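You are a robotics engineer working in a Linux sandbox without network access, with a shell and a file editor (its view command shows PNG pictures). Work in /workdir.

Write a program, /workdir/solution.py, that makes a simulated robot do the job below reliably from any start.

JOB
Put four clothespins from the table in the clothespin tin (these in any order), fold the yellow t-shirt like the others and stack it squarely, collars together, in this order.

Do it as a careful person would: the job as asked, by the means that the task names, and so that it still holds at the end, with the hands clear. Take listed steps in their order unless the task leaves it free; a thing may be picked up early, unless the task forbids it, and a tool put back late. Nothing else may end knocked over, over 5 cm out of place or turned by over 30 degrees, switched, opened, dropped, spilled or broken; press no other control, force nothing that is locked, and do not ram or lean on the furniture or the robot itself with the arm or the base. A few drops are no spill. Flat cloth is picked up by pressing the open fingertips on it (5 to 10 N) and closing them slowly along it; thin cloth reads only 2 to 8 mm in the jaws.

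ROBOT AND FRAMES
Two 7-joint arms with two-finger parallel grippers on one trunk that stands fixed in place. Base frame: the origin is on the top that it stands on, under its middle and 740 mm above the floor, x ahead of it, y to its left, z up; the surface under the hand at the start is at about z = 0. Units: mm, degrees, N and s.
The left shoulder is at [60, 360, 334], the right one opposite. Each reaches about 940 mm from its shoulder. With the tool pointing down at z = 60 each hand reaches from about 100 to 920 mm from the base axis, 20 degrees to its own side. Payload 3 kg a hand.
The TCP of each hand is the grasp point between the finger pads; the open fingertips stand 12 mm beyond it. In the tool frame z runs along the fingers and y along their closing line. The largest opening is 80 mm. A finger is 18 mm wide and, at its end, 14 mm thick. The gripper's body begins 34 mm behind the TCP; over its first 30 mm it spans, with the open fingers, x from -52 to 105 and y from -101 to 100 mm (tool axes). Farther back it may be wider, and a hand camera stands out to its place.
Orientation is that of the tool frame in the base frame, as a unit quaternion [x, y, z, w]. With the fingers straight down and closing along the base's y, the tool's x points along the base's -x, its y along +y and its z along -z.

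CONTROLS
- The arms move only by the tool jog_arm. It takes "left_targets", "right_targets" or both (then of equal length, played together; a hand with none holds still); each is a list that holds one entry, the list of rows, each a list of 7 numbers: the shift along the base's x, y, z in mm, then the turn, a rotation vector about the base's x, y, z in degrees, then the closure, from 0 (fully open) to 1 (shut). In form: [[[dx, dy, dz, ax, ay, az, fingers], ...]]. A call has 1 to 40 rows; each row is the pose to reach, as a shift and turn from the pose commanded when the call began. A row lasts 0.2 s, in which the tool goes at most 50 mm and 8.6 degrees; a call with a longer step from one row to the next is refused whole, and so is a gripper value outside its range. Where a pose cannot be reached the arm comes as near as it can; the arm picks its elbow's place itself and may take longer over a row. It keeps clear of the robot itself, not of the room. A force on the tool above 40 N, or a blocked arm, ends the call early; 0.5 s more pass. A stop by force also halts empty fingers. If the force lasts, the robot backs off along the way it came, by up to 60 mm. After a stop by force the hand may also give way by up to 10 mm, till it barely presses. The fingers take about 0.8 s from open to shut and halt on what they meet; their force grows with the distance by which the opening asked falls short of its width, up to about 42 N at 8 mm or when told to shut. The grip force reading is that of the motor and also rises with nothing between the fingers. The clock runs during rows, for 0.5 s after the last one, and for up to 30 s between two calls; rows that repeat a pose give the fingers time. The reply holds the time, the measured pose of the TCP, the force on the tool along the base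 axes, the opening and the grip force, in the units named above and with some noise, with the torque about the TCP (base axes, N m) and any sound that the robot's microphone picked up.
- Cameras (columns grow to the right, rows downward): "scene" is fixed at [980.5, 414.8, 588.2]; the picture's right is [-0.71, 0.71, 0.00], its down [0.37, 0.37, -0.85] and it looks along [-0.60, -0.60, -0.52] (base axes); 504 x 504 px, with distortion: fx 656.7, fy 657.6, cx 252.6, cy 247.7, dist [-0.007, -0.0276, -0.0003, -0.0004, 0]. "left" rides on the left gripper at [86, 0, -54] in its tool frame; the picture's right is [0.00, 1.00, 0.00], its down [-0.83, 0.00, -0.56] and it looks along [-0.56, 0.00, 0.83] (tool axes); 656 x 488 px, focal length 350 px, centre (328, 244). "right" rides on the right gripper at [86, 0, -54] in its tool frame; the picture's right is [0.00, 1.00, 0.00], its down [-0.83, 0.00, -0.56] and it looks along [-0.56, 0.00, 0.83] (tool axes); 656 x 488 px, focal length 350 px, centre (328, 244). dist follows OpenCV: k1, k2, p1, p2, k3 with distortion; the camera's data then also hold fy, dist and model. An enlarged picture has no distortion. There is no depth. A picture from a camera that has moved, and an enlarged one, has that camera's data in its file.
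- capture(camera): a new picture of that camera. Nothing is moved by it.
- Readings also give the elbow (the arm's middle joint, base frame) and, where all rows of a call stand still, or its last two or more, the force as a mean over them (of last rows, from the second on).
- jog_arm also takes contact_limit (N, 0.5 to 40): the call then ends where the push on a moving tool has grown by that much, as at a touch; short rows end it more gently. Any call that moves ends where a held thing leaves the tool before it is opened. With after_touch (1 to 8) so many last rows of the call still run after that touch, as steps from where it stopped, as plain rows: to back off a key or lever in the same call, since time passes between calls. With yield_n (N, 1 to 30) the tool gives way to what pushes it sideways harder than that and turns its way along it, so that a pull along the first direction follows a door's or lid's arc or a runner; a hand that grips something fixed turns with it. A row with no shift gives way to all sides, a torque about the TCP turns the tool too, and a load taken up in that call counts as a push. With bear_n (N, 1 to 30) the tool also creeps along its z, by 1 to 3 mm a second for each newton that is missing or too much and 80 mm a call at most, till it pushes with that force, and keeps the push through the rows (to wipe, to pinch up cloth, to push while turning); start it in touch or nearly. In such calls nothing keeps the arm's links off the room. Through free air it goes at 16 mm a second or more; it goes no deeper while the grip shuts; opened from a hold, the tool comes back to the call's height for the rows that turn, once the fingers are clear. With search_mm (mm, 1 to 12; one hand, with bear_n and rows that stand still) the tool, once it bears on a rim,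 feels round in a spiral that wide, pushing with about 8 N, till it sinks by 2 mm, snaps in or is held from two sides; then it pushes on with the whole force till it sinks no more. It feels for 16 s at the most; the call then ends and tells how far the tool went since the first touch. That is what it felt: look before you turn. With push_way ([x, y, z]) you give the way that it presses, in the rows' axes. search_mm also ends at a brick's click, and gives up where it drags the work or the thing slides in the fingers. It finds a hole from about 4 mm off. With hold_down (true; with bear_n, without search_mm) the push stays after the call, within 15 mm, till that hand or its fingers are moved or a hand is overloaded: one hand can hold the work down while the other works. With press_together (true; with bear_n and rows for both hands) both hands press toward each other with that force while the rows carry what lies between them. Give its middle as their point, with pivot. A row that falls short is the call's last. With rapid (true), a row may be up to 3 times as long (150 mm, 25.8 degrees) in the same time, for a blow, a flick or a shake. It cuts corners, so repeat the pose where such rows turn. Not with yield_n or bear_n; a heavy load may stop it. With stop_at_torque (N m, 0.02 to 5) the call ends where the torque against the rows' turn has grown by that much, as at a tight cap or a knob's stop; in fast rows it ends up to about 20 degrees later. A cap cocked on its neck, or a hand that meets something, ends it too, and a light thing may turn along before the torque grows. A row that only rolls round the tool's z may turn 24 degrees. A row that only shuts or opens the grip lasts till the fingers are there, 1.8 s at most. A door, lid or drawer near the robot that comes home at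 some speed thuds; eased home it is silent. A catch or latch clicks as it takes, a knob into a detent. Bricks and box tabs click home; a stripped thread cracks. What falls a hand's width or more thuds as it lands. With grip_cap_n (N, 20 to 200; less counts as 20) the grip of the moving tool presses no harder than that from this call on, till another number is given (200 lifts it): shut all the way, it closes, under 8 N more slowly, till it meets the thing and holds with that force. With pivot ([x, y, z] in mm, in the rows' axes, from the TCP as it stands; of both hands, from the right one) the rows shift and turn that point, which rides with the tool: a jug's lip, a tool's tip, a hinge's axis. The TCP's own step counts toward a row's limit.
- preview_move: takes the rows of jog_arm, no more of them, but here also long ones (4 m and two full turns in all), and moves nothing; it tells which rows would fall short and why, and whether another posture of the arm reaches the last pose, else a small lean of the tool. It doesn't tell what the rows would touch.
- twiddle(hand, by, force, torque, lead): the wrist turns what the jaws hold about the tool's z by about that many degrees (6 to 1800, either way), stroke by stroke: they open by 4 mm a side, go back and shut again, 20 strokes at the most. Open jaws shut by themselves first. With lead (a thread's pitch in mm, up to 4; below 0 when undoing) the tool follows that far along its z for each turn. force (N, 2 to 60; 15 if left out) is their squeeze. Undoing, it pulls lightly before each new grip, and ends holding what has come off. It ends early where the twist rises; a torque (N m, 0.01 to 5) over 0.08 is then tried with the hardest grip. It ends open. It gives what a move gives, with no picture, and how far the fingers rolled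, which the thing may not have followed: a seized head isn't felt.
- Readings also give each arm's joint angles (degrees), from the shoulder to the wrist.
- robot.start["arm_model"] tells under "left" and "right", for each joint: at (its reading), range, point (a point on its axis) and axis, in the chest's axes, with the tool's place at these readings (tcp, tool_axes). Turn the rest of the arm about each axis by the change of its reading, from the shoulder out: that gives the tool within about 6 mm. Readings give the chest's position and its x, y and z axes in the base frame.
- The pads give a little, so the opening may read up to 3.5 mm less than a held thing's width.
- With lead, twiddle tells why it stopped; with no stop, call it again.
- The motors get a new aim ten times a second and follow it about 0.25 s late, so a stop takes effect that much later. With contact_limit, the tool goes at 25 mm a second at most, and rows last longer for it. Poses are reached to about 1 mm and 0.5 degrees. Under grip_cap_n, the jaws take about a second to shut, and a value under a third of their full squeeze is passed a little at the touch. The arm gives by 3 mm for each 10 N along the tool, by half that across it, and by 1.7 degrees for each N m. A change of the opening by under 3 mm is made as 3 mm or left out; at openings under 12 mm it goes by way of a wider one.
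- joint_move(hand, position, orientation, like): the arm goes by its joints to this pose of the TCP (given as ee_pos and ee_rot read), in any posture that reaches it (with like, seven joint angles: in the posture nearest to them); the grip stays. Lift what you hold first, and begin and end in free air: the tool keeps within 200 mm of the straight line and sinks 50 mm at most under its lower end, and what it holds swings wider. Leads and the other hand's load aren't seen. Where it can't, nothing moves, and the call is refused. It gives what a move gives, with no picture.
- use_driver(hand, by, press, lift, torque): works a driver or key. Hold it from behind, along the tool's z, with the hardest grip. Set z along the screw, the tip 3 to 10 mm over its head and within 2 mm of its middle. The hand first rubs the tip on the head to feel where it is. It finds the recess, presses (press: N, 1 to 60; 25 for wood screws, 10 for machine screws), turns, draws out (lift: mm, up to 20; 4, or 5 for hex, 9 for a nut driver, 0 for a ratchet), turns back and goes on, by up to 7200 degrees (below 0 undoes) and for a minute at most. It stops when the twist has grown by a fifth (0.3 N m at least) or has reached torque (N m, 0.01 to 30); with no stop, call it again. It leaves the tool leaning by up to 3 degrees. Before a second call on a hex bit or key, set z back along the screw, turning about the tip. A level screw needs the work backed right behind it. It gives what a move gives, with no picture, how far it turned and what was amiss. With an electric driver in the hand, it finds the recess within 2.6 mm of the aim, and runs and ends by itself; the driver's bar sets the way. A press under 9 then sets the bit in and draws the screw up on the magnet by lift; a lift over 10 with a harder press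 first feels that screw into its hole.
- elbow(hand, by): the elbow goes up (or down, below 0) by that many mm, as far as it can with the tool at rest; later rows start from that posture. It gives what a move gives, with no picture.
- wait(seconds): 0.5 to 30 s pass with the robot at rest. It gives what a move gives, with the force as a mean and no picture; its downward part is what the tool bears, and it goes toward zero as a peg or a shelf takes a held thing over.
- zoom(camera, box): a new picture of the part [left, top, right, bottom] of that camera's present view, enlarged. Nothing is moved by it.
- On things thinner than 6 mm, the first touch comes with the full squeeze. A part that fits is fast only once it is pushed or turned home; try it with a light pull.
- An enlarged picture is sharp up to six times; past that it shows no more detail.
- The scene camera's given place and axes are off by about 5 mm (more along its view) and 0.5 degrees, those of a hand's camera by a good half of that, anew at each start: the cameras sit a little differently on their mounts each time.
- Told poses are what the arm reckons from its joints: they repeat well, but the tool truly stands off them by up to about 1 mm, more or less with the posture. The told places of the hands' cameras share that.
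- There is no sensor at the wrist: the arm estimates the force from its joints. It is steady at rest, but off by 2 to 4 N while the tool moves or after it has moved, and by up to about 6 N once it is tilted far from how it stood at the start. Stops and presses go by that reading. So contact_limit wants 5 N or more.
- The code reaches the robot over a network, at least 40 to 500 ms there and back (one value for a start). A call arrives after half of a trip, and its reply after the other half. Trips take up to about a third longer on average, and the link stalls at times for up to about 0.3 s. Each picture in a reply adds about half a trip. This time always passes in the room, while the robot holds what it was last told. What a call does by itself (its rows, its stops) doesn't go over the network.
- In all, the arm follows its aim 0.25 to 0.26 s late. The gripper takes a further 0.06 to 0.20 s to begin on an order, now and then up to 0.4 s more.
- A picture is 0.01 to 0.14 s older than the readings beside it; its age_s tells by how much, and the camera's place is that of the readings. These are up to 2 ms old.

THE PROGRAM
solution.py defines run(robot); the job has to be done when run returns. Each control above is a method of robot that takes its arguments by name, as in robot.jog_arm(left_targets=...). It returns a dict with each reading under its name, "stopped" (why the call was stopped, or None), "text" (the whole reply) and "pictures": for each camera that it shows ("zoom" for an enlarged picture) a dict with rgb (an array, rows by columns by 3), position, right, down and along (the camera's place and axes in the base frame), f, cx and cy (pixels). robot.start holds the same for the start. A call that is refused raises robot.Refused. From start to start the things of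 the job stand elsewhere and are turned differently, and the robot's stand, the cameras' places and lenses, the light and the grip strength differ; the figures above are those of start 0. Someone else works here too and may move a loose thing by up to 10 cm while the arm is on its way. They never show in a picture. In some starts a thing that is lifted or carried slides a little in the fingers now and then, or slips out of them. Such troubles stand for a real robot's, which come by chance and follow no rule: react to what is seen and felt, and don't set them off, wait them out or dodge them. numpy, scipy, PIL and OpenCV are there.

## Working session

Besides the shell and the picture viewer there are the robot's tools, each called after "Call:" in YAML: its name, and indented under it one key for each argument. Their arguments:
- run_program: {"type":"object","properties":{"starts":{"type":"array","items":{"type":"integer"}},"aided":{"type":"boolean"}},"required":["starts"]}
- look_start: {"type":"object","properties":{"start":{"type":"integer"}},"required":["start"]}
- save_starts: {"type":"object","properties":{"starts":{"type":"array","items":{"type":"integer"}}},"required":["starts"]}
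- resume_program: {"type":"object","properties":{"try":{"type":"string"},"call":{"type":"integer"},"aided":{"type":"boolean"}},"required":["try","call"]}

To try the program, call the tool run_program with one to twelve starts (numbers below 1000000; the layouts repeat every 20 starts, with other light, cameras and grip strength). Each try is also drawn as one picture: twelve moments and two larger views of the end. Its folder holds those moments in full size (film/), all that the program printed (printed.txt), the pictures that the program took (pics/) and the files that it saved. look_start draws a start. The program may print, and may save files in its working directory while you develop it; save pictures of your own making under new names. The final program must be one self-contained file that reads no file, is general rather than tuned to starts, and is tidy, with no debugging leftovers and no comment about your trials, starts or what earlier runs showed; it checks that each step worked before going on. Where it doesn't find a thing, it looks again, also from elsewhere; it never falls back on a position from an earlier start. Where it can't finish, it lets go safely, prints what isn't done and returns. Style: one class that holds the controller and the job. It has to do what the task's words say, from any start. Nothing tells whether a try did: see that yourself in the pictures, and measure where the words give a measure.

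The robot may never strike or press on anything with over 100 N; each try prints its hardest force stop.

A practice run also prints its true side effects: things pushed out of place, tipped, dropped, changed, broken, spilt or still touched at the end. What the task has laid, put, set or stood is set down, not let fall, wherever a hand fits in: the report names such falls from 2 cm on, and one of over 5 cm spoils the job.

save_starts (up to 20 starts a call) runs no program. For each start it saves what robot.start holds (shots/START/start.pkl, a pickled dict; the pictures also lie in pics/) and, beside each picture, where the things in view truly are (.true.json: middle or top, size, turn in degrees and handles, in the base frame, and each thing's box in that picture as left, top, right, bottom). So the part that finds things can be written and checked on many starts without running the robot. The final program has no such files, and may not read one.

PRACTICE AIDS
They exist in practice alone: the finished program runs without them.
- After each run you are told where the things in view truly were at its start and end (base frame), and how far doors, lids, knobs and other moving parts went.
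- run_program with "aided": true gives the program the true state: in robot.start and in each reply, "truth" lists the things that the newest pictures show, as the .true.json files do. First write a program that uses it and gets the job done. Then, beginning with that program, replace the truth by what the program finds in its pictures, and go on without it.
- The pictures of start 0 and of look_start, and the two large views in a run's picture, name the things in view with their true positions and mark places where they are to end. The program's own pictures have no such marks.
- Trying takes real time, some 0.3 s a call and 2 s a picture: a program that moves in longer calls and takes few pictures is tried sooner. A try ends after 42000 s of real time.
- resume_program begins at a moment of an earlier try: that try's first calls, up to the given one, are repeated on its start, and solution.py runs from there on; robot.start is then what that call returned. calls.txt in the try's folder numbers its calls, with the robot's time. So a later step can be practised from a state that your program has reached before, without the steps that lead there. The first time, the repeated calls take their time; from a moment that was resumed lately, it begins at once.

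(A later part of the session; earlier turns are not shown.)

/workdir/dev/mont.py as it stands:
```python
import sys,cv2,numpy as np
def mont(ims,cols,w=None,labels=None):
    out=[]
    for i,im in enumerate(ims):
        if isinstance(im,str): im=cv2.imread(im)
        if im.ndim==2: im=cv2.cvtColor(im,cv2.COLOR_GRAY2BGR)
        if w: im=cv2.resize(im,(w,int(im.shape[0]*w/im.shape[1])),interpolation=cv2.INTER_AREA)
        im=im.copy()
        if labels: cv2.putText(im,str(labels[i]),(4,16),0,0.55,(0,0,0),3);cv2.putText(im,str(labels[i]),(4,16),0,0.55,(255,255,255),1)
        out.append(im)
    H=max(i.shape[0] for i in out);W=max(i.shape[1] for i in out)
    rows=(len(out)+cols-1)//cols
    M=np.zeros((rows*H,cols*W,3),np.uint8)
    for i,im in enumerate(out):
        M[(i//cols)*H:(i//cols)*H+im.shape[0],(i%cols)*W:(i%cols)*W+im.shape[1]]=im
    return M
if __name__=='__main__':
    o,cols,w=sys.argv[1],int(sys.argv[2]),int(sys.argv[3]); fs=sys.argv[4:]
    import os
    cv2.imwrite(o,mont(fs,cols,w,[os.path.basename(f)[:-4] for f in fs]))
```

```bash
cd /workdir; sed -n 420,930p dev/job.py
```

```text
            if self.place(hand)[2] < height + 4:
                return True
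            self.move({hand: self.above(hand, self.place(hand)[2] + 4)})
        return False

    def take_pin(self, pin):
        """Pick up a pin after a close look at it; tells whether it is in the fingers."""
        yaw = self.nearest(pin[1], 45)
        self.move({'right': dict(at=(*pin[0], 105), yaw=yaw, pitch=0, opening=30)})
        found = self.find_pins(self.look('right'), self.around(pin[0], 90), 1,
                               yaw + np.arange(-10, 11, 2.0))
        found = [near for near in found if self.within(near[0], pin, (70, 28), 0)]
        if not found:
            return False
        middle, yaw = found[0]
        self.move({'right': dict(at=(*middle, 60), yaw=yaw)}, {'right': dict(at=(*middle, 34))})
        if self.lower('right', TIP + 6):
            self.move({'right': dict(opening=0)}, grip_cap_n=200)
            if 10 < self.width('right') < 21:
                return True
        self.move({'right': dict(opening=30)}, {'right': self.above('right', 90)})
        return False

    def hover_at_tin(self, across, **changes):
        """Bring the right hand over the tin, this far from its middle line, checking where it is."""
        def over(along, height):
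            return {'right': dict(at=(*self.world(self.tin, along, across), height),
                                  yaw=self.tin[1], pitch=0, **changes)}

        for _ in range(3):
            self.move({'right': self.above('right', max(self.place('right')[2], 90))}, over(-8, 125))
            tin = self.find_tin(self.look('right'), self.around(self.tin[0], 130), 1)
            if tin and np.linalg.norm(tin[0] - self.tin[0]) < 20:
                self.tin = tin
                self.move(over(0, 76))
                return
            self.survey_pins()
        raise RuntimeError('the tin is not where it was seen')

    def put_pin(self, count):
        """Set the held pin down in the tin, beside or on those that are there already."""
        self.hover_at_tin(9 if count % 2 else -9)
        if self.width('right') < 10:
            raise RuntimeError('a clothespin slipped out')
        self.lower('right', (35, 35, 40, 49)[min(count, 3)])
        if self.place('right')[2] > 64:
            raise RuntimeError('a clothespin did not go into the tin')
        self.move({'right': dict(opening=22)}, {'right': self.above('right', 100)})

    def fill_tin(self):
        """Put the pins in the tin, until a look from above shows none outside it."""
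        pins, missed, placed = [], [], 0
        for _ in range(14):
            try:
                pins = pins or self.survey_pins()
                if not pins and placed < 4:
                    self.move({'right': self.camera_at((560, -60, 540), 24)})
                    pins = self.find_pins(self.look('right'))
                misses = [sum(np.linalg.norm(pin[0] - at) < 15 for at in missed) for pin in pins]
                if min(misses, default=3) > 2:
                    break
                ease = [self.room_beside(pin, pins[:i] + pins[i + 1:]) - 100 * misses[i]
                        for i, pin in enumerate(pins)]
                pin = pins.pop(int(np.argmax(ease)))
                if self.take_pin(pin):
                    self.put_pin(placed)
                    placed += 1
                else:
                    missed.append(pin[0])
                    pins = []
            except self.errors as trouble:
                print('Clothespins:', trouble)
                self.let_go()
                pins = []
        if placed < 4 and pins:
            raise RuntimeError('a clothespin could not be picked up')
        if placed < 4:
            print('Only %d clothespins were seen to go into the tin, and no other is in view.' % placed)

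    def slide_tin(self, middle, heading):
        """Slide the tin by its long wall to a place and heading, and check that it is there."""
        wall = 2 - TIN[1] / 2

        def carry(at, yaw, inland=0):
            at = np.array([at[0], max(at[1], TABLE[2] + inland)])
            return {'right': dict(at=(*self.world((at, yaw), 0, wall), 50), yaw=yaw)}

        for _ in range(4):
            self.hover_at_tin(wall, opening=24)
            if self.lower('right', 50):
                self.move({'right': dict(opening=0)})
                self.move(carry(*self.tin, 105), carry(middle, heading, 105), carry(middle, heading),
                          {'right': dict(opening=22)}, step=30)
                self.tin = middle, heading
            self.move({'right': self.above('right', 110)},
                      {'right': self.camera_at((max(middle[0], 400) + 30, middle[1] + 30, 360), 24)})
            tin = self.find_tin(self.look('right'))
            if tin:
                self.tin = tin
            else:
                self.survey_pins()
            if np.linalg.norm(self.tin[0] - middle) < 15 and abs(self.tin[1] - heading) < 10:
                return
        raise RuntimeError('the tin could not be moved')

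    # ------------------------------------------------------------------ the pile

    def look_at_pile(self):
        """Find the pile anew: by its blue shirt, or by the yellow one once that lies on it."""
        near = self.pile[0] if self.pile else np.array([530, 520])
        self.withdraw('right')
        for shift, height in (((0, 0), 480), ((-30, -90), 570), ((-30, 90), 570)):
            over = np.clip(near, (470, 70), (550, 600)) + shift
            self.move({'left': self.camera_at((*over, height), 24)})
            picture = self.look('left')
            if self.pile_under_shirt:
                offset, turn = self.pile_under_shirt
                top = self.rectangle(self.find_shirt(picture, PILE_HEIGHT + 15)[0], self.pile[1])[0]
                pile = self.world(top, *offset), top[1] + turn
            else:
                pile = self.find_pile(picture)
            if pile:
                self.pile = pile
                return
        raise RuntimeError('the pile is not in view')

    def push_pile(self, middle, heading):
        """Push the bottom shirt's side with open fingers, steering it toward a place and heading.

        A push from the right begins with the right hand, and then ends where that hand's reach does.
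        """
        start, facing = self.pile
        turn = 90 * np.sign(self.local(middle, self.pile)[1])
        length = np.linalg.norm(middle - start)
        curve = CubicHermiteSpline([0, 1], [start, middle],
                                   [length * self.way(end + turn) for end in (facing, heading)])
        hand = 'right' if start[1] < min(middle[1], 190) else 'left'
        shares = [share for share in np.linspace(0, 1, int(length / 20) + 2)
                  if hand == 'left' or curve(share)[1] < 250]

        def behind(share, gap=0, height=19):
            push = self.heading(curve(share, 1))
            at = curve(share) - (PILE[1] / 2 + 12 + gap) * self.way(push)
            return {hand: dict(at=(*at, height), yaw=self.nearest(push + 180, 0, 360),
                               pitch=30, opening=80)}

        self.withdraw(OTHER[hand])
        self.move(behind(0, 40, 190), behind(0, 40, 80))
        self.move(behind(0, 40), *map(behind, shares), step=30)
        self.move(behind(shares[-1], 30), behind(shares[-1], 30, 190))
        self.pile = curve(shares[-1]), self.nearest(self.heading(curve(shares[-1], 1)) - turn, 180, 360)
        self.look_at_pile()

    def move_pile(self, middle, heading):
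        """Push the pile sideways until it is seen to stand near enough to a place and heading."""
        self.look_at_pile()
        for _ in range(6):
            along, across = self.local(self.pile[0], (middle, heading))
            if abs(along) < 24 and abs(across) < 18 and abs(self.pile[1] - heading) < 12:
                return
            if abs(across) > max(18, abs(along) * (1 if abs(across) > 150 else 2)):
                self.push_pile(middle, heading)
            else:
                self.push_pile(self.world(self.pile, 0, np.copysign(170, self.pile[0][1] - 300)), self.pile[1])
        raise RuntimeError('the pile could not be moved')

    # ------------------------------------------------------------------ handling cloth

    def overview(self, height=5, view=(480, 70, 590)):
        """Clear the hands away and find the shirt from above."""
        self.withdraw(*SIDE)
        self.move({'left': self.camera_at(view, 24)})
        return self.find_shirt(self.look('left'), height)

    def tip(self, cloth, heading, inset=20):
        """A spot just inside the cloth's farthest point along a heading."""
        reach = cloth @ self.way(heading)
        ends = cloth[reach > reach.max() - 3]
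        end = ends[np.linalg.norm(ends - ends.mean(0), axis=1).argmin()]
        inward = self.heading(cloth[np.linalg.norm(cloth - end, axis=1) < 45].mean(0) - end)
        return end + inset * self.way(inward)

    def check_hold(self, *hands):
        if min(map(self.width, hands)) < 0.3:
            raise RuntimeError('the cloth is not in the fingers')

    def pinch(self, spots, height=0, opening=36, toward=np.zeros(2)):
        """Pinch up cloth at {hand: (place, yaw, pitch)}; tells whether every hand holds some.

        With a direction given, the finger on that side stands still and the other one gathers.
        """
        def over(height, apart=0, least=0):
            return {hand: dict(at=(max(at[0], least), at[1] + apart * SIDE[hand], height), yaw=yaw,
                               pitch=pitch, opening=opening) for hand, (at, yaw, pitch) in spots.items()}

        legs = [over(height + 85), over(height + TIP + 8)]
        if len(spots) == 2 and min(self.place(hand)[2] for hand in SIDE) > 200:
            legs.insert(0, over(200, max(0, 280 + spots['right'][0][1] - spots['left'][0][1]), 440))
        self.move(*legs)
        gaps = [opening, *np.linspace(opening, 12, 5)[1:], 0]
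        rows = [[*(toward * (opening - max(gap, 5)) / 2 + 0.2 * (i % 2)), 0, 0, 0, 0, 1 - gap / 80]
                for i, gap in enumerate(gaps)]
        self.jog({hand: rows for hand in spots}, bear_n=7)
        for hand in spots:
            self.aim[hand].update(at=self.place(hand), opening=0)
        if min(map(self.width, spots)) > 0.3:
            return True
        self.release(*spots)
        return False

    def release(self, *hands, stroke=np.zeros(2)):
        """Open the fingers and lift them off the cloth, first stroking down what they gathered."""
        self.move({hand: dict(opening=34) for hand in hands},
                  *({hand: dict(at=np.add(self.aim[hand]['at'], shift)) for hand in hands}
                    for shift in ((*stroke, 8), (0, 0, 85))))

    def pinch_pair(self, left, right, **how):
        """Pinch a spot with each hand, the fingers closing across the line between them.

        A hand leans to make room for the other arm over it, or to reach far.
        """
        heading = self.nearest(self.heading(left - right), 90, 360)
        spots = {}
        for hand, at, other in (('left', left, right), ('right', right, left)):
            reach = np.linalg.norm(at - SHOULDER[:2] * (1, SIDE[hand]))
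            pitch = -12 if other[0] - at[0] > 150 else np.clip((reach - 765) / 3, 0, 12)
            spots[hand] = at, heading - 90 - 90 * SIDE[hand], pitch
        return self.pinch(spots, **how)

    def take(self, one, other, slant=None):
        """Pinch two spots, the left hand the one that lies farther along a slant.

        With no slant given, where one spot lies behind the other the arm from across takes it.
        """
        slant = slant or (-0.3 * np.sign(one[1] + other[1]), 1)
        left, right = (one, other) if (one - other) @ slant > 0 else (other, one)
        if not self.pinch_pair(left, right):
            raise RuntimeError('the fingers missed the cloth')

    def held_line(self):
        """The middle between the hands, their distance, and the heading from right to left."""
        left, right = self.place('left')[:2], self.place('right')[:2]
        return ((left + right) / 2, np.linalg.norm(left - right),
                self.nearest(self.heading(left - right), 90, 360))

    def pair(self, span, x, y, height, heading=90):
        """An aim for both hands with their cameras outward."""
        return {hand: dict(at=(*((x, y) + side * span / 2 * self.way(heading)), height),
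                           yaw=heading - 90 - 90 * side, pitch=None) for hand, side in SIDE.items()}

    def hang(self, height, longest):
        """Lift what both hands hold until it hangs across the robot's front, and pull it taut."""
        middle, span, heading = self.held_line()
        poses = np.linspace((*middle, 60, heading), (450, 0, height, 90), 4)[1:]
        self.move({hand: self.above(hand, 60) for hand in SIDE},
                  *(self.pair(span, *pose) for pose in poses))
        if longest > span + 10:
            taut = not self.move(self.pair(longest, 450, 0, height), contact_limit=5)
            span = self.held_line()[1] - 15 if taut else longest
        self.check_hold(*SIDE)
        return span

    def lay(self, span, *path):
        """Take what both hands hold through poses (x, y, height, heading) and let it go."""
        self.move(*(self.pair(span, *pose) for pose in path))
        self.release(*SIDE)

    # ------------------------------------------------------------------ spreading the shirt

    def lay_strip(self, hand):
        """Hang the shirt from one hand and lay it out across the table, the other hand looking."""
        side, other = SIDE[hand], OTHER[hand]
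        self.move({hand: self.above(hand, 200, pitch=None), other: self.aside(other, 90)},
                  {hand: dict(at=(560, -side * 235, 530), yaw=-side * 90),
                   other: dict(at=(470, -side * 520, 270))},
                  {hand: dict(at=(560, side * 20, 275))},
                  {hand: dict(at=(560, side * 280, 26)),
                   other: dict(at=(560, -side * 220, 400), yaw=side * 90, pitch=0)})
        self.check_hold(hand)
        return self.find_shirt(self.look(other))[0]

    def hold_longest(self, cloth):
        """Take the lowest point in turns, until the hands hold the shirt's far-apart ends."""
        hand, other = 'left', 'right'
        if len(cloth) * 4 < 45e3:
            self.move({hand: dict(at=(*cloth.mean(0), 170), yaw=0, pitch=0, opening=50)},
                      {hand: self.above(hand, 75)}, {hand: dict(opening=0)})
        if not 0.5 < self.width(hand) < 35 or self.aim[hand]['opening']:
            self.move({hand: self.above(hand, max(self.place(hand)[2], 170), opening=40)})
            self.pinch({hand: (self.tip(cloth, 90), -90, 0)})
        for turn in range(4):
            self.check_hold(hand)
            cloth = self.lay_strip(hand)
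            for inset in (20, 32):
                outward = 90 * SIDE[other]
                if self.pinch({other: (self.tip(cloth, outward, inset), -outward, 0)}):
                    break
            else:
                break
            if turn and self.held_line()[1] > 450 - 20 * turn:
                return
            self.release(hand)
            hand, other = other, hand
        raise RuntimeError('the ends of the shirt were not found')

    def open_up(self, cloth):
        """Lay the shirt out by its longest diagonal, then by one end and a third corner."""
        self.hold_longest(cloth)
        span = self.hang(330, self.held_line()[1] + 30)
        self.lay(span, (230, 0, 360), (310, 0, 280), (620, 0, 70), (680, 0, 22))
        cloth = self.overview()[0]
        third = self.tip(cloth, 180)
        end = max(self.tip(cloth, 70), self.tip(cloth, -70), key=lambda end: abs(end[1] - third[1]))
        self.take(third, end)
        span = self.hang(370, min(490, self.held_line()[1] + 50))
        self.lay(span, (200, 0, 400), (260, 0, 320), (560, 0, 70), (620, 0, 22))

    def lay_by_hem(self, cloth, frame, face_up):
        """Take the hem's corners and draw the shirt onto the table, face down and hem near.

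        Where that would leave it face up, it is set down sideways and the hands change corners.
        """
        hem = cloth[self.local(cloth, frame)[:, 0] < 130]
        self.take(*(self.tip(hem, frame[1] + 135 * side, 22) for side in (1, -1)))
        _, span, heading = self.held_line()
        span = self.hang(430, 330 if span < 275 else 0)
        if (self.way(frame[1]) @ self.way(heading - 90) > 0) == face_up:
            self.lay(span, (470, -20, 430, 135), (480, -110, 380, 170), (480, -120, 200, 170),
                     (480, 50, 22, 170))
            cloth = self.overview()[0]
            self.take(*(self.tip(cloth, heading, 22) for heading in (25, 135)), slant=(1, 0))
            span = self.hang(430, 330 if self.held_line()[1] < 275 else 0)
        self.lay(span, (770, 0, 460), (765, 0, 350), (420, 0, 70), (305, 0, 22))

    def lay_by_shoulders(self, frame, short):
        """Take the shoulders and lay the shirt down again, so that its hem can fall open."""
        self.take(*(self.world(frame, SHIRT[4, 0] - short - 16, 128 * side) for side in (1, -1)))
        span = self.hang(400, 0)
        self.lay(span, (215, 0, 400), (275, 0, 320), (585, 0, 70), (645, 0, 22))

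    def spread(self):
        """Work on the shirt until it lies flat and face down; gives its places and its frame."""
        tries = 0
        for _ in range(12):
            try:
                cloth, face_up = self.overview()
                frame, rating = self.find_hem(cloth)
                short, sides, top = self.flaws(cloth, frame)
                squared = rating > 0.85 and not face_up and abs(frame[1]) < 20 and top < 14
                in_place = abs(frame[0] - (280, 0)).max() < 45
                if squared and in_place and short < 22 + 8 * tries and sides < 14 + 3 * tries:
                    return cloth, frame
                tries = tries + 1 if rating > 0.58 and tries < 4 else 0
                if not tries:
                    self.open_up(cloth)
                elif squared:
                    self.lay_by_shoulders(frame, short)
                else:
                    self.lay_by_hem(cloth, frame, face_up)
            except self.errors as trouble:
                print('Spreading the shirt:', trouble)
                self.let_go()
        raise RuntimeError('the shirt could not be spread out')

    # ------------------------------------------------------------------ folding and stacking

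    def fold_over(self, creases, inward, height, rise):
        """Take what each hand holds along an arc to its mirror place over a crease, and let it go."""
        def arc(hand, angle):
            start = self.place(hand)
            radius = (creases[hand] - start[:2]) @ inward
            return start + (*(inward * radius * (1 - np.cos(angle))),
                            (height - start[2]) * angle / np.pi + rise * radius * np.sin(angle))

        self.move(*({hand: dict(at=arc(hand, angle)) for hand in SIDE}
                    for angle in np.linspace(0, np.pi, 9)[1:]), step=36)
        self.check_hold(*SIDE)
        self.release(*SIDE, stroke=35 * inward)

    def fold_side(self, cloth, frame, hand, crease):
        """Fold the sleeve and hem corner on a hand's side over a line this far from the middle."""
        side = SIDE[hand]
        flat = self.local(cloth, frame) * (1, side)
        inward = self.way(frame[1] - 90 * side)
        for inset in (8, 20):
            grips = {hand: self.tip(flat[abs(flat[:, 0] - 310) < 60], 90, inset + 8),
                     OTHER[hand]: (22, self.edge(flat[:, ::-1], 22) - inset)}
            if self.pinch({each: (self.world(frame, along, side * across), frame[1], 0)
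                           for each, (along, across) in grips.items()}, opening=30, toward=inward):
                self.fold_over({hand: self.world(frame, 0, side * (crease + 4)),
                                OTHER[hand]: self.world(frame, 0, side * (crease - 4))}, inward, 26, 0.7)
                return self.overview(8)[0]
        raise RuntimeError('the fingers missed the side of the shirt')

    def take_end(self, cloth, heading, depth, height):
        """Gather the corners of the end from which the cloth runs along a heading, this deep."""
        frame = np.zeros(2), heading
        flat = self.local(cloth, frame)
        middle = np.median(flat[flat[:, 0] < flat[:, 0].min() + 100, 1])
        ends = [-self.edge(flat * (-1, 1), middle + 66 * side) for side in (1, -1)]
        for depth in (depth, depth + 12):
            spots = [self.world(frame, end + depth / 2 - 4, middle + 73 * side)
                     for end, side in zip(ends, (1, -1))]
            if self.pinch_pair(*sorted(spots, key=lambda spot: -spot[1]), height=height,
                               opening=depth + 8, toward=self.way(heading)):
                return depth
        raise RuntimeError('the fingers missed the end of the shirt')

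    def fold_down(self, cloth, frame):
        """Take the shoulders and bring the collar over the hem, so that the front lies on top."""
        collar = self.local(cloth, frame)[:, 0].max()
        self.take_end(cloth, frame[1] + 180, 32, 8)
        self.fold_over(dict.fromkeys(SIDE, self.world(frame, collar - PILE[0] - 9, 0)),
                       -self.way(frame[1]), 34, 0.88)
        return self.overview(15, (370, 70, 540))[0]

    def fold(self, cloth, frame):
        """Fold the sides in and the shirt in half; gives the place for the pile, behind the fold."""
        crease = PILE[1] / 2
        for hand, side in SIDE.items():
            cloth = self.fold_side(cloth, frame, hand, crease)
            flat = self.local(cloth, frame)[:, ::-1] * (side, 1)
            reach = np.array([self.edge(flat, along) for along in range(30, 371, 20)])
            if abs(reach - crease).max() > 28:
                raise RuntimeError('a side of the shirt did not fold in')
            crease = PILE[1] - np.median(reach)
        cloth = self.fold_down(cloth, frame)
        frame, size = self.rectangle(cloth, frame[1] + 180)
        if (abs(size - PILE) > (50, 27)).any() or len(cloth) * 4 < 0.84 * size.prod():
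            raise RuntimeError('the shirt is not folded to the size of the others')
        return self.world(frame, -(size[0] + PILE[0]) / 2 - 52, 0), frame[1]

    def slide_on_pile(self):
        """Take the folded shirt by its fold and draw it up onto the pile, which stands behind it."""
        inset = self.take_end(self.overview(15, (400, 70, 540))[0], self.pile[1], 26, 13) - 9
        middle, span, facing = self.held_line()
        poses = [(*middle, 55, facing)]
        poses += [(*self.world(self.pile, inset - PILE[0] / 2 + ahead, 0), PILE_HEIGHT + above,
                   self.pile[1] - 90) for ahead, above in ((230, 55), (60, 50), (0, 28))]
        self.move(*(self.pair(span, *pose) for pose in poses), step=25)
        self.check_hold(*SIDE)
        self.release(*SIDE)

    def check_stack(self):
        """Make sure that the shirt lies front up on the pile, with its size and along its edges."""
        cloth, face_up = self.overview(PILE_HEIGHT + 15, (550, 70, 480))
        top, size = self.rectangle(cloth, self.pile[1])
        self.pile_under_shirt = self.local(self.pile[0], top), self.pile[1] - top[1]
        flat = self.local(cloth, self.pile)
        misses = size - PILE, flat.max(0) - np.divide(PILE, 2), flat.min(0) + np.divide(PILE, 2)
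        if not face_up or np.abs(misses).max() > 23 or len(cloth) * 4 < 0.85 * size.prod():
            raise RuntimeError('the shirt does not lie squarely on the pile')

    def clear_pile(self):
        """Draw the shirt off the pile if it lies on it, and push the pile back to its place."""
        self.pile_under_shirt = None
        for _ in range(3):
            cloth = self.overview(PILE_HEIGHT)[0]
            if self.within(cloth, self.pile, PILE, 0).sum() < 200:
                return self.move_pile(*self.pile_home)
            spot = self.tip(cloth, 0, 35)
            if self.pinch({'left': (spot, -90, 0)}, height=PILE_HEIGHT + 10):
                self.move({'left': dict(at=(*spot, 330), pitch=None)}, {'left': dict(at=(330, 0, 330))},
                          {'left': dict(at=(330, 0, 30))})
                self.release('left')
        raise RuntimeError('the shirt could not be taken off the pile')

    def stack_shirt(self):
        """Fold the shirt and stack it, beginning anew where that does not come out neatly."""
        self.slide_tin(TIN_PARK, 0)
        self.look_at_pile()
        self.pile_home = self.pile
        for tries_left in (2, 1, 0):
            try:
                self.move_pile(*self.fold(*self.spread()))
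                self.slide_on_pile()
                return self.check_stack()
            except self.errors as trouble:
                if not tries_left:
                    raise
                print('Folding the shirt:', trouble)
                self.let_go()
                self.clear_pile()

    # ------------------------------------------------------------------ the job

    def attempt(self, undone, step, *arguments):
        """Do a step; where it fails, let go and say what is not done."""
        try:
            step(*arguments)
            return True
        except self.errors as trouble:
            print('Not done: %s (%s).' % (undone, trouble))
        try:
            self.let_go()
        except self.errors as trouble:
            print('The hands could not be taken clear (%s).' % trouble)
        return False

    def run(self):
        if self.attempt('the clothespins, and the shirt after them', self.fill_tin):
            tin_home = self.tin
            self.attempt('folding and stacking the shirt', self.stack_shirt)
            if self.pile_home:
                self.attempt('putting the pile back', self.move_pile, *self.pile_home)
            self.attempt('putting the tin back', self.slide_tin, *tin_home)
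            self.attempt('taking the hands clear', self.withdraw, *SIDE)


def run(robot):
    Housework(robot).run()
```

```bash
cd /workdir; cat dev/tail.py dev/exp9.py; ls runs | tail -20
```

```text
# ======================= development tail =======================
import time, sys
np.set_printoptions(precision=0, suppress=True, linewidth=220)


class Logged:
    def __init__(s, r, quiet=False):
        s.r = r; s.start = r.start; s.Refused = r.Refused; s.n = 0; s.truth = s.old = None; s.quiet = quiet; s.t0 = time.time()

    def __getattr__(s, name):
        def call(**kw):
            t = time.time(); out = getattr(s.r, name)(**kw); s.n += 1
            f = sys._getframe(1); who = []
            while f and len(who) < 2:
                if f.f_code.co_name not in ('jog', 'move', 'look', 'call', 'lower'): who.append(f.f_code.co_name)
                f = f.f_back
            line = f"#{s.n} {who[0]} {name} real{time.time()-t:.0f} "
            for o in out.get('truth', []):
                if o['name'] == 'yellow t-shirt':
                    s.truth = o
                    if name == 'capture': line += f"own {np.array(o['own_corners']).astype(int).tolist()} neck {o['neck']} open {o['lies_open']} " + str({k: v for k, v in o.items() if k not in ('own_corners', 'neck', 'lies_open', 'name', 'box')}) if o != s.old else ''
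                    s.old = o
            if 'clock' in out:
                hs = [h for h in SIDE if h + '_targets' in kw or kw.get('hand') == h]
                line += f"t={out['clock']} " + (f"{len(kw[hs[0]+'_targets'][0])}r " if name == 'jog_arm' else '') + str({k: v for k, v in kw.items() if 'targets' not in k} or '')
                for h in hs: line += f" {h[0].upper()}{np.array(out[h+'_ee_pos'])} w{out[h+'_grip_width']} F{np.array(out[h+'_wrist_force'])} j{np.array(out[h+'_joint angles'])}"
                line += ' ' + str(out['stopped'] or '') + ' ' + ' | '.join(l for l in out['text'].split('\n') if l and not l.startswith(('left_', 'right_', 'clock', 'chest', 'left joints', 'right joints')))[:400]
            if not s.quiet: print(line, flush=True)
            return out
        return call


class OutOfTime(BaseException):
    pass


class Exp(Housework):
    LIMIT = 720

    def jog(self, rows, **options):
        if self.now['clock'] > self.LIMIT: raise OutOfTime
        return super().jog(rows, **options)

    def find_hem(self, cloth):
        fr, sc = super().find_hem(cloth); print('HEM', fr, round(float(sc), 2), np.round(self.flaws(cloth, fr)), 'area', len(cloth) * 4); return fr, sc

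    def find_shirt(self, *a):
        cloth, up = super().find_shirt(*a); fr, size = self.rectangle(cloth, 180)
        print('SHIRT up', up, 'rect', fr[0], round(float(fr[1])), size, round(len(cloth) * 4 / size.prod(), 2)); return cloth, up

    def look_at_pile(self):
        super().look_at_pile(); print('PILE', self.pile[0], round(float(self.pile[1])))

    def fold_side(self, cloth, frame, hand, crease):
        cloth = super().fold_side(cloth, frame, hand, crease); flat = self.local(cloth, frame)[:, ::-1] * (SIDE[hand], 1)
        print('REACH', round(crease), np.array([self.edge(flat, along) for along in range(30, 371, 20)])); return cloth

    def check_stack(self):
        try: super().check_stack()
        finally: print('STACK', self.pile_under_shirt)

    def run(self, pins=True):
        try:
            if not pins:
                self.tin = TIN_PARK, 0; self.fill_tin = lambda: None; self.slide_tin = lambda *a: None
            super().run(); print('END', self.now['clock'])
        except OutOfTime:
            print('OUT OF TIME')
        except Exception:
            import traceback; traceback.print_exc(file=sys.stdout)


def run(robot):
    Exp(Logged(robot)).run()
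007_start35
007_start38
008_start0
008_start1
008_start3
008_start5
009_start41
009_start42
009_start44
009_start46
009_start47
009_start53
010_start3
011_start3
012_start60
012_start61
012_start64
012_start67
012_start69
012_start72
```

```bash
cd /workdir; for k in 60 61 64 67 69 72; do echo "=== $k"; grep -v "^#" runs/012_start$k/printed.txt | cut -c1-170; done
```

```text
=== 60
PILE [486. 479.] 158
SHIRT up False rect [494. 167.] 136 [204. 168.] 0.82
HEM (array([518., 268.]), np.float64(-141.0)) -0.22 [ 261.  173. 1163.] area 27828
SHIRT up False rect [564.  53.] 180 [212. 278.] 0.74
SHIRT up False rect [546. -26.] 180 [188. 320.] 0.71
SHIRT up False rect [558.  -8.] 185 [146. 400.] 0.83
SHIRT up False rect [592.  -8.] 178 [202. 530.] 0.56
SHIRT up True rect [461.   6.] 180 [326. 408.] 0.75
HEM (array([298.,  19.]), np.float64(1.0)) 1.07 [109.   7.  36.] area 99332
SHIRT up False rect [510. -52.] 174 [412. 234.] 0.73
SHIRT up False rect [450.   3.] 178 [336. 445.] 0.53
HEM (array([586.,  47.]), np.float64(-170.0)) 0.59 [177.  80.  90.] area 78720
SHIRT up False rect [466. -43.] 178 [388. 244.] 0.76
SHIRT up False rect [478. -15.] 186 [411. 399.] 0.76
HEM (array([654.,  49.]), np.float64(-162.0)) 1.09 [21.  5. 33.] area 124572
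SHIRT up False rect [502. -53.] 173 [389. 256.] 0.81
SHIRT up False rect [489.  13.] 178 [426. 401.] 0.78
HEM (array([284.,   7.]), np.float64(1.0)) 1.06 [ 9.  7. 14.] area 133008
SHIRT up False rect [491.   4.] 180 [418. 396.] 0.79
HEM (array([286.,   8.]), np.float64(1.0)) 1.07 [14.  9.  9.] area 131264
SHIRT up False rect [483. -44.] 180 [430. 296.] 0.82
REACH 94 [92. 93. 93. 95. 94. 94. 94. 93. 93. 93. 92. 92. 91. 89. 91. 90. 90. 88.]
SHIRT up False rect [485.  10.] 181 [432. 189.] 0.94
REACH 97 [93. 93. 93. 94. 94. 94. 95. 95. 95. 94. 94. 92. 91. 91. 91. 92. 92. 90.]
SHIRT up True rect [345.   6.] 180 [222. 188.] 0.93
PILE [485. 479.] 158
Folding the shirt: a move fell short: stopped in row 18 (left hand): the force on the tool passed its limit at 40 N (the readings are from after the stop); the commanded 
SHIRT up True rect [355.   7.] 182 [212. 180.] 0.93
PILE [523. 277.] 210
PILE [478. 481.] 156
SHIRT up True rect [347.   3.] 182 [226. 192.] 0.93
HEM (array([305., -91.]), np.float64(90.0)) 0.12 [ 235.   96. 1178.] area 40244
SHIRT up False rect [568.  73.] 180 [212. 242.] 0.71
SHIRT up True rect [554. -19.] 178 [183. 349.] 0.74
SHIRT up False rect [555.  29.] 169 [158. 340.] 0.83
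SHIRT up False rect [573. -28.] 164 [178. 347.] 0.69
SHIRT up False rect [580.  -4.] 181 [236. 497.] 0.53
SHIRT up True rect [447. -21.] 181 [394. 458.] 0.74
HEM (array([ 511., -223.]), np.float64(103.0)) 1.08 [-1. 10.  7.] area 133040
OUT OF TIME
=== 61
PILE [493. 523.] 208
SHIRT up True rect [494. 176.] 221 [160. 234.] 0.77
HEM (array([413., 172.]), np.float64(34.0)) -0.16 [ 277. 1156. 1132.] area 28932
SHIRT up False rect [567.  49.] 186 [198. 298.] 0.76
SHIRT up False rect [565. -10.] 172 [178. 373.] 0.77
SHIRT up False rect [538.   9.] 179 [293. 496.] 0.65
SHIRT up False rect [473.  -1.] 180 [322. 486.] 0.69
HEM (array([311.,  -9.]), np.float64(1.0)) 1.09 [94.  5. 24.] area 108292
SHIRT up False rect [501.   1.] 180 [422. 394.] 0.8
HEM (array([293.,  -5.]), np.float64(1.0)) 1.09 [ 7.  6. 10.] area 132648
SHIRT up False rect [497. -52.] 180 [430. 292.] 0.83
REACH 94 [95. 94. 96. 96. 95. 95. 94. 92. 92. 93. 93. 91. 90. 92. 92. 93. 93. 91.]
SHIRT up True rect [494.  -5.] 181 [437. 196.] 0.94
REACH 96 [ 96.  98.  98.  99. 101. 101. 100. 100. 100. 101.  99.  97.  96.  96.  97.  97.  95.  94.]
SHIRT up False rect [385. -17.] 180 [222. 214.] 0.89
PILE [493. 522.] 207
PILE [649. -12.] 180
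SHIRT up False rect [389. -15.] 177 [222. 217.] 0.89
Folding the shirt: the fingers missed the end of the shirt
SHIRT up False rect [373. -12.] 176 [210. 214.] 0.88
PILE [648. -12.] 180
Not done: folding and stacking the shirt (a move fell short: stopped in row 18 (right hand): the force on the tool passed its limit at 40 N (the readings are from after t
PILE [642. 203.] 192
PILE [501. 528.] 206
END 410.8
=== 64
PILE [555. 574.] 159
SHIRT up True rect [497. 162.] 222 [164. 239.] 0.77
HEM (array([580., 180.]), np.float64(-141.0)) -0.16 [ 272. 1156. 1137.] area 30024
SHIRT up True rect [554.  46.] 180 [208. 296.] 0.73
SHIRT up True rect [558.   2.] 180 [204. 384.] 0.78
SHIRT up True rect [548.  -4.] 181 [315. 510.] 0.65
SHIRT up False rect [490.  18.] 186 [327. 485.] 0.69
HEM (array([327.,   3.]), np.float64(6.0)) 1.1 [91.  4. 20.] area 108812
SHIRT up False rect [504.   0.] 181 [431. 390.] 0.8
HEM (array([290.,   1.]), np.float64(0.0)) 1.12 [-1.  2.  6.] area 134444
SHIRT up False rect [500. -44.] 180 [436. 288.] 0.86
REACH 94 [89. 89. 91. 95. 97. 97. 97. 97. 99. 99. 99. 99. 99. 99. 99. 99. 97. 95.]
SHIRT up False rect [501.   5.] 180 [438. 190.] 0.95
REACH 92 [89. 91. 91. 91. 91. 91. 91. 91. 91. 91. 91. 89. 87. 87. 87. 87. 87. 87.]
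Folding the shirt: the fingers missed the end of the shirt
SHIRT up False rect [497.   7.] 180 [406. 182.] 0.93
PILE [555. 573.] 158
SHIRT up False rect [497.   3.] 180 [434. 194.] 0.93
HEM (array([275.,  58.]), np.float64(5.0)) 0.16 [  10.  130. 1415.] area 78188
SHIRT up False rect [556. 110.] 180 [196. 164.] 0.63
SHIRT up False rect [596. -13.] 189 [168. 356.] 0.68
SHIRT up False rect [576. -16.] 177 [199. 405.] 0.65
SHIRT up False rect [555.   1.] 181 [291. 541.] 0.61
SHIRT up False rect [478.  -4.] 178 [323. 498.] 0.68
HEM (array([317.,  -8.]), np.float64(-1.0)) 1.08 [99.  8. 22.] area 109220
SHIRT up False rect [498.  13.] 181 [430. 408.] 0.76
HEM (array([291.,   6.]), np.float64(2.0)) 1.06 [6. 6. 5.] area 133472
SHIRT up False rect [492. -39.] 180 [440. 298.] 0.81
REACH 94 [91. 92. 92. 93. 94. 95. 95. 94. 95. 95. 96. 95. 95. 94. 93. 92. 92. 87.]
SHIRT up False rect [493.  12.] 182 [442. 195.] 0.93
REACH 95 [98. 98. 97. 98. 98. 97. 98. 98. 97. 98. 95. 93. 92. 91. 91. 90. 89. 87.]
SHIRT up True rect [375.   6.] 182 [213. 195.] 0.93
PILE [555. 574.] 159
PILE [651.  21.] 183
SHIRT up True rect [373.   8.] 181 [214. 194.] 0.93
SHIRT up True rect [643.  18.] 183 [203. 193.] 0.96
STACK (array([-7., -2.]), np.float64(0.2724025249481201))
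Folding the shirt: the shirt does not lie squarely on the pile
SHIRT up False rect [636.  16.] 183 [190. 199.] 0.96
SHIRT up True rect [350.   8.] 180 [152. 228.] 0.82
PILE [649.  20.] 183
PILE [607. 241.] 198
Not done: folding and stacking the shirt (a move fell short: stopped in row 22 (left hand): the force on the tool passed its limit at 40 N (the readings are from after th
PILE [544. 541.] 168
PILE [552. 574.] 158
END 678.5
=== 67
PILE [528. 590.] 192
SHIRT up False rect [492. 164.] 135 [205. 170.] 0.81
HEM (array([516., 266.]), np.float64(-138.0)) -0.21 [ 259.  162. 1164.] area 28328
SHIRT up False rect [565.  55.] 180 [178. 282.] 0.84
SHIRT up False rect [548. -14.] 171 [150. 356.] 0.75
SHIRT up False rect [555.  -3.] 180 [170. 390.] 0.77
SHIRT up False rect [539. -12.] 181 [305. 522.] 0.63
SHIRT up False rect [482. -27.] 177 [325. 474.] 0.69
HEM (array([321.,   3.]), np.float64(-5.0)) 1.05 [93.  7. 26.] area 107100
SHIRT up True rect [492.  10.] 180 [436. 440.] 0.74
HEM (array([272.,   0.]), np.float64(-2.0)) 1.08 [-15.   6.  13.] area 141852
Spreading the shirt: a move fell short: stopped in row 1 (left hand): the force on the tool passed its limit at 47 N (the readings are from after the stop); the commanded
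SHIRT up True rect [480.   8.] 181 [436. 445.] 0.73
HEM (array([265.,  -9.]), np.float64(2.0)) 1.06 [-5.  8. 13.] area 141456
SHIRT up False rect [492. -56.] 172 [389. 243.] 0.79
SHIRT up False rect [469.  20.] 182 [427. 399.] 0.79
HEM (array([256.,   8.]), np.float64(2.0)) 1.01 [ 6. 12. 13.] area 135460
SHIRT up False rect [464. -27.] 180 [436. 290.] 0.85
REACH 94 [ 85.  91.  96.  99. 101. 100. 101. 101. 100. 101. 101. 100. 101. 100. 100.  99.  98.  96.]
SHIRT up False rect [464.  20.] 181 [434. 201.] 0.93
REACH 89 [91. 90. 90. 93. 92. 92. 91. 90. 90. 93. 92. 92. 89. 92. 95. 95. 96. 97.]
SHIRT up True rect [320.  13.] 181 [230. 206.] 0.86
PILE [528. 589.] 191
PILE [609.  25.] 184
SHIRT up True rect [320.  13.] 182 [230. 206.] 0.87
SHIRT up False rect [611.  36.] 183 [200. 203.] 0.83
STACK (array([ 2., 11.]), np.float64(0.7898175716400146))
Folding the shirt: the shirt does not lie squarely on the pile
SHIRT up False rect [610.  36.] 183 [211. 207.] 0.82
SHIRT up True rect [343.  38.] 185 [166. 162.] 0.73
Not done: folding and stacking the shirt (the pile is not in view).
Not done: putting the pile back (the pile is not in view).
END 491.9
=== 69
PILE [500. 511.] 151
SHIRT up False rect [499. 181.] 136 [201. 180.] 0.78
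HEM (array([473.,  77.]), np.float64(39.0)) -0.22 [ 250.  151. 1175.] area 28144
SHIRT up False rect [543.   6.] 191 [179. 376.] 0.8
SHIRT up False rect [573.  -1.] 167 [208. 397.] 0.66
SHIRT up False rect [569.  11.] 177 [275. 528.] 0.55
SHIRT up False rect [465.  -5.] 180 [328. 500.] 0.67
HEM (array([305.,  -9.]), np.float64(-1.0)) 1.04 [101.   9.  26.] area 110588
SHIRT up False rect [499.  13.] 182 [438. 409.] 0.77
HEM (array([278.,   6.]), np.float64(2.0)) 1.08 [-7.  5.  9.] area 138400
Folding the shirt: the cloth is not in the fingers
SHIRT up False rect [494.  -9.] 175 [406. 296.] 0.83
PILE [499. 510.] 149
SHIRT up False rect [495. -14.] 175 [433. 316.] 0.83
HEM (array([285.,   1.]), np.float64(0.0)) 0.83 [  5.  38. 202.] area 113708
SHIRT up False rect [501.  -0.] 179 [430. 416.] 0.76
HEM (array([285.,  -3.]), np.float64(-1.0)) 1.1 [ 2.  4. 10.] area 135996
SHIRT up False rect [489. -53.] 175 [437. 288.] 0.84
REACH 94 [95. 96. 96. 96. 97. 97. 97. 96. 96. 96. 95. 93. 91. 90. 88. 88. 85. 85.]
SHIRT up False rect [496.  -4.] 180 [444. 192.] 0.92
REACH 94 [97. 97. 96. 96. 96. 95. 95. 95. 94. 94. 92. 89. 89. 90. 88. 90. 87. 87.]
SHIRT up True rect [366. -13.] 180 [216. 206.] 0.89
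PILE [499. 510.] 149
Folding the shirt: a move fell short: stopped in row 18 (left hand): the force on the tool passed its limit at 40 N (the readings are from after the stop); the commanded 
SHIRT up True rect [373.  -7.] 179 [204. 197.] 0.89
PILE [515. 307.] 206
Not done: folding and stacking the shirt (a move fell short: stopped in row 15 (left hand): the force on the tool passed its limit at 40 N (the readings are from after th
PILE [487. 458.] 171
Not done: putting the pile back (a move fell short: stopped in row 9 (left hand): the force on the tool passed its limit at 40 N (the readings are from after the stop); t
END 445.7
=== 72
PILE [550. 506.] 190
SHIRT up True rect [495. 175.] 221 [162. 237.] 0.77
HEM (array([414., 166.]), np.float64(34.0)) -0.14 [ 271. 1156. 1138.] area 29760
SHIRT up True rect [550.  58.] 198 [215. 274.] 0.77
SHIRT up True rect [561. -19.] 177 [220. 363.] 0.84
SHIRT up True rect [551.  11.] 195 [234. 380.] 0.72
SHIRT up False rect [555.   9.] 179 [272. 494.] 0.64
SHIRT up True rect [579. -57.] 140 [274. 444.] 0.54
HEM (array([ 480., -192.]), np.float64(83.0)) 0.37 [180. 103. 176.] area 66092
SHIRT up False rect [554.  40.] 172 [191. 307.] 0.73
SHIRT up False rect [543. -34.] 180 [154. 316.] 0.9
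SHIRT up True rect [559.  19.] 180 [214. 350.] 0.73
SHIRT up False rect [544.   4.] 179 [291. 484.] 0.63
SHIRT up True rect [477.  13.] 180 [326. 418.] 0.74
HEM (array([316.,  17.]), np.float64(0.0)) 1.09 [99.  8. 26.] area 101272
SHIRT up False rect [485. -59.] 169 [379. 259.] 0.82
SHIRT up False rect [467.  46.] 168 [437. 387.] 0.8
HEM (array([256.,  71.]), np.float64(-11.0)) 1.07 [-2.  5. 11.] area 135292
Spreading the shirt: the cloth is not in the fingers
SHIRT up False rect [446.  82.] 172 [168. 257.] 0.83
HEM (array([363., 120.]), np.float64(-8.0)) 0.05 [ 261.  145. 1138.] area 35816
SHIRT up False rect [570.  50.] 179 [160. 287.] 0.86
SHIRT up False rect [554. -43.] 181 [206. 292.] 0.83
SHIRT up False rect [563.  42.] 178 [181. 301.] 0.84
SHIRT up False rect [558. -37.] 180 [176. 310.] 0.75
Spreading the shirt: the ends of the shirt were not found
SHIRT up False rect [592. -89.] 190 [167. 454.] 0.63
HEM (array([658.,  42.]), np.float64(-139.0)) 0.05 [210. 137.  90.] area 47412
SHIRT up False rect [559.  19.] 177 [142. 339.] 0.8
SHIRT up False rect [544.  -7.] 165 [190. 382.] 0.76
SHIRT up False rect [542.   2.] 180 [299. 526.] 0.61
SHIRT up False rect [480.  -3.] 177 [328. 487.] 0.7
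HEM (array([317.,  -2.]), np.float64(-2.0)) 1.05 [92.  7. 20.] area 111196
OUT OF TIME
```

```bash
cd /workdir; ls runs/012_start64; cat dev/sheet.py; cat dev/realpics.py; grep -h "push_pile" runs/012_start6*/printed.txt | cut -c1-330 | head -80
```

```text
calls.txt
film
film.png
pics
printed.txt
solution.py
"""python3 dev/sheet.py run first last [cols]: left/right pictures of a run, numbered like printed.txt"""
import sys,glob,re,cv2,os;sys.path.insert(0,'/workdir/dev')
from mont import mont
def pics(run):
    fs=[f for f in sorted(glob.glob(f'/workdir/runs/{run}/pics/*.png')) if '/000_' not in f]
    ns=[int(l.split()[0][1:]) for l in open(f'/workdir/runs/{run}/printed.txt') if l.startswith('#') and l.split()[2] in('capture','zoom')]
    return list(zip(ns,fs))
if __name__=='__main__':
    out=[]
    for a in sys.argv[2:]:
        run,lo,hi=a.split(':'); run=glob.glob(f'/workdir/runs/*_start{run}')[-1].split('/')[-1]
        out+=[(f'{run[9:]}#{n}',cv2.imread(f)[:340,110:550]) for n,f in pics(run) if int(lo)<=n<=int(hi)]
    c=int(sys.argv[1]); cv2.imwrite('/tmp/a.png',mont([p for n,p in out],c,1920//c,[n for n,p in out]))
import sys,json,glob,pickle,cv2,numpy as np;sys.path.insert(0,'/workdir/dev')
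def load(f):
    j=json.load(open(f[:-4]+'.json')); p={k:(np.array(v) if isinstance(v,list) else v) for k,v in j.items()}; p['rgb']=cv2.imread(f)[...,::-1].copy(); return p
class R:
    def __init__(s,k=0): s.start=pickle.load(open(f'/workdir/shots/{k}/start.pkl','rb'))
#181 push_pile jog_arm real9 t=524.0 12r  L[541. 615.  80.] w79.9 F[ 1. -0.  3.] j[-34.  34.   1. 108.  18.  65.  24.]  
#182 push_pile jog_arm real19 t=528.2 30r  L[472. 363.  20.] w79.9 F[1. 0. 3.] j[-30.  25.  27. 145.  87.  17.  25.] stopped in row 18 (left hand): the force on the tool passed its limit at 40 N (the readings are from after the stop); the commanded pose is now the measured one stops so far: 1, the hardest at 40 N | stopped in ro
#190 push_pile jog_arm real10 t=544.3 12r  L[597. 149.  80.] w79.9 F[-1. -3.  6.] j[ 29.  39.  -4.  99. -15.  68. -25.]  stops so far: 1, the hardest at 40 N
#191 push_pile jog_arm real26 t=548.4 17r  L[445. 381.  20.] w79.9 F[ 1. -2.  1.] j[ 31.  24. -30. 148. -88.  17. -22.]  stops so far: 1, the hardest at 40 N
#192 push_pile jog_arm real6 t=550.1 5r  L[435. 353. 190.] w79.9 F[ 0. -3.  1.] j[ 35. -17. -27. 160. -58.  44. -57.]  stops so far: 1, the hardest at 40 N
#122 push_pile jog_arm real19 t=309.4 18r  L[425. 654.  80.] w80.0 F[-1.  0.  0.] j[-56.  20.  10. 134.  38.  43.  39.]  
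#123 push_pile jog_arm real53 t=317.8 34r  L[663.  90.  19.] w80.0 F[-1. -0.  1.] j[  2.  48.  21. 104.  33.  25.  75.]  
#124 push_pile jog_arm real6 t=319.6 5r  L[663. 120. 189.] w80.0 F[1. 0. 0.] j[ -2.  26.  21. 110.  31.  41.  83.]  
#144 push_pile jog_arm real19 t=364.2 22r  R[ 648. -158.   80.] w77.9 F[-2.  2.  2.] j[  9.  34.   6. 113.  48.  36.  64.]  
#145 push_pile jog_arm real25 t=368.5 18r  R[647.  97.  23.] w77.9 F[-0.  2. -1.] j[29. 57.  7. 81. 37. 39. 79.] stopped in row 18 (right hand): the force on the tool passed its limit at 40 N (the readings are from after the stop); the commanded pose is now the measured one stops so far: 1, the hardest at 40 N | stopped in row 1
#150 push_pile jog_arm real13 t=381.1 13r  L[672.  59.  80.] w79.8 F[-1.  0.  0.] j[ 23.  57.  14.  68. -33.  81. -32.]  stops so far: 1, the hardest at 40 N
#151 push_pile jog_arm real29 t=386.5 23r  L[542. 429.  19.] w79.8 F[0. 0. 2.] j[ -5.  32.   3. 126. -42.  45. -29.]  stops so far: 1, the hardest at 40 N
#152 push_pile jog_arm real8 t=388.5 5r  L[556. 402. 190.] w79.8 F[-2.  1.  1.] j[ -4.  12.   8. 125. -30.  64. -40.]  stops so far: 1, the hardest at 40 N
#202 push_pile jog_arm real7 t=531.2 12r  L[609. 710.  80.] w79.8 F[1. 2. 1.] j[-43.  53.   9.  74.   9.  79.  29.]  
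#203 push_pile jog_arm real29 t=539.0 34r  L[642. 122.  18.] w79.8 F[-1.  2.  1.] j[ -2.  44.  22. 111.  37.  23.  71.]  
#204 push_pile jog_arm real4 t=540.8 5r  L[641. 154. 190.] w79.8 F[1. 2. 0.] j[ -6.  21.  22. 118.  34.  39.  80.]  
#232 push_pile jog_arm real14 t=613.0 22r  R[ 658. -126.   80.] w80.0 F[-1. -2.  2.] j[  7.  37.  11. 108.  41.  36.  68.]  
#233 push_pile jog_arm real23 t=617.0 16r  R[630. 134.  19.] w80.0 F[ 0. -3.  1.] j[29. 60. 11. 76. 30. 40. 82.]  
#234 push_pile jog_arm real10 t=619.0 5r  R[640. 105. 190.] w80.0 F[-1. -2.  2.] j[26. 41. 10. 84. 29. 51. 86.]  
#238 push_pile jog_arm real13 t=630.2 12r  L[653. 102.  79.] w80.0 F[ 2.  1. -0.] j[  8.  54.  29.  79. -42.  82. -23.]  
#239 push_pile jog_arm real21 t=635.3 22r  L[525. 438.  20.] w80.0 F[ 1. -0. -0.] j[-21.  28.  14. 135. -83.  35. -33.] stopped in row 22 (left hand): the force on the tool passed its limit at 40 N (the readings are from after the stop); the commanded pose is now the measured one stops so far: 1, the hardest at 40 N | stopped in
#245 push_pile jog_arm real10 t=648.1 16r  L[514. 398.  80.] w80.0 F[0. 0. 1.] j[ -2.  16.   1. 142. -65.  33. -44.]  stops so far: 1, the hardest at 40 N
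#246 push_pile jog_arm real7 t=650.2 7r  L[517. 474.  18.] w80.0 F[ 1. -0.  1.] j[ -5.  27.  -8. 136. -91.  22. -35.]  stops so far: 1, the hardest at 40 N
#247 push_pile jog_arm real6 t=652.8 5r  L[508. 446. 189.] w80.0 F[0. 1. 0.] j[ -4.  -4.  -3. 150. -57.  32. -69.]  stops so far: 1, the hardest at 40 N
#155 push_pile jog_arm real12 t=390.4 16r  L[500. 733.  80.] w80.0 F[ 1. -0.  2.] j[-49.  36.   3. 106.  26.  60.  37.]  stops so far: 1, the hardest at 47 N
#156 push_pile jog_arm real43 t=398.5 34r  L[599. 128.  18.] w80.0 F[1. 0. 0.] j[ -4.  41.  25. 120.  42.  19.  66.]  stops so far: 1, the hardest at 47 N
#157 push_pile jog_arm real5 t=400.2 5r  L[598. 156. 190.] w80.0 F[0. 1. 2.] j[ -7.  15.  24. 126.  39.  38.  76.]  stops so far: 1, the hardest at 47 N
#149 push_pile jog_arm real9 t=378.0 11r  L[574. 635.  80.] w80.0 F[-3.  1.  3.] j[-41.  42.  10.  95.   7.  71.  24.]  
#150 push_pile jog_arm real19 t=382.4 33r  L[467. 401.  23.] w80.0 F[ 0. -2.  0.] j[-45.  26.  35. 147.  70.  16.  33.] stopped in row 18 (left hand): the force on the tool passed its limit at 40 N (the readings are from after the stop); the commanded pose is now the measured one stops so far: 1, the hardest at 40 N | stopped in
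#158 push_pile jog_arm real11 t=401.9 12r  L[578. 175.  80.] w80.0 F[-0.  1.  1.] j[ 12.  36.  14. 106. -29.  67. -21.]  stops so far: 1, the hardest at 40 N
#159 push_pile jog_arm real16 t=405.5 17r  L[470. 355.  22.] w80.0 F[-1.  0. -1.] j[  5.  22.   0. 144. -70.  32. -27.] stopped in row 15 (left hand): the force on the tool passed its limit at 40 N (the readings are from after the stop); the commanded pose is now the measured one stops so far: 2, the hardest at 40 N | stopped in
#164 push_pile jog_arm real11 t=415.9 16r  L[463. 313.  79.] w80.0 F[ 0. -2.  0.] j[-18.  14.  30. 147. -64.  42. -32.]  stops so far: 2, the hardest at 40 N
#165 push_pile jog_arm real10 t=418.7 9r  L[453. 409.  23.] w80.0 F[0. 0. 0.] j[ -21.   21.   16.  148. -100.   32.  -26.] stopped in row 9 (left hand): the force on the tool passed its limit at 40 N (the readings are from after the stop); the commanded pose is now the measured one stops so far: 3, the hardest at 40 N | stopped 
```

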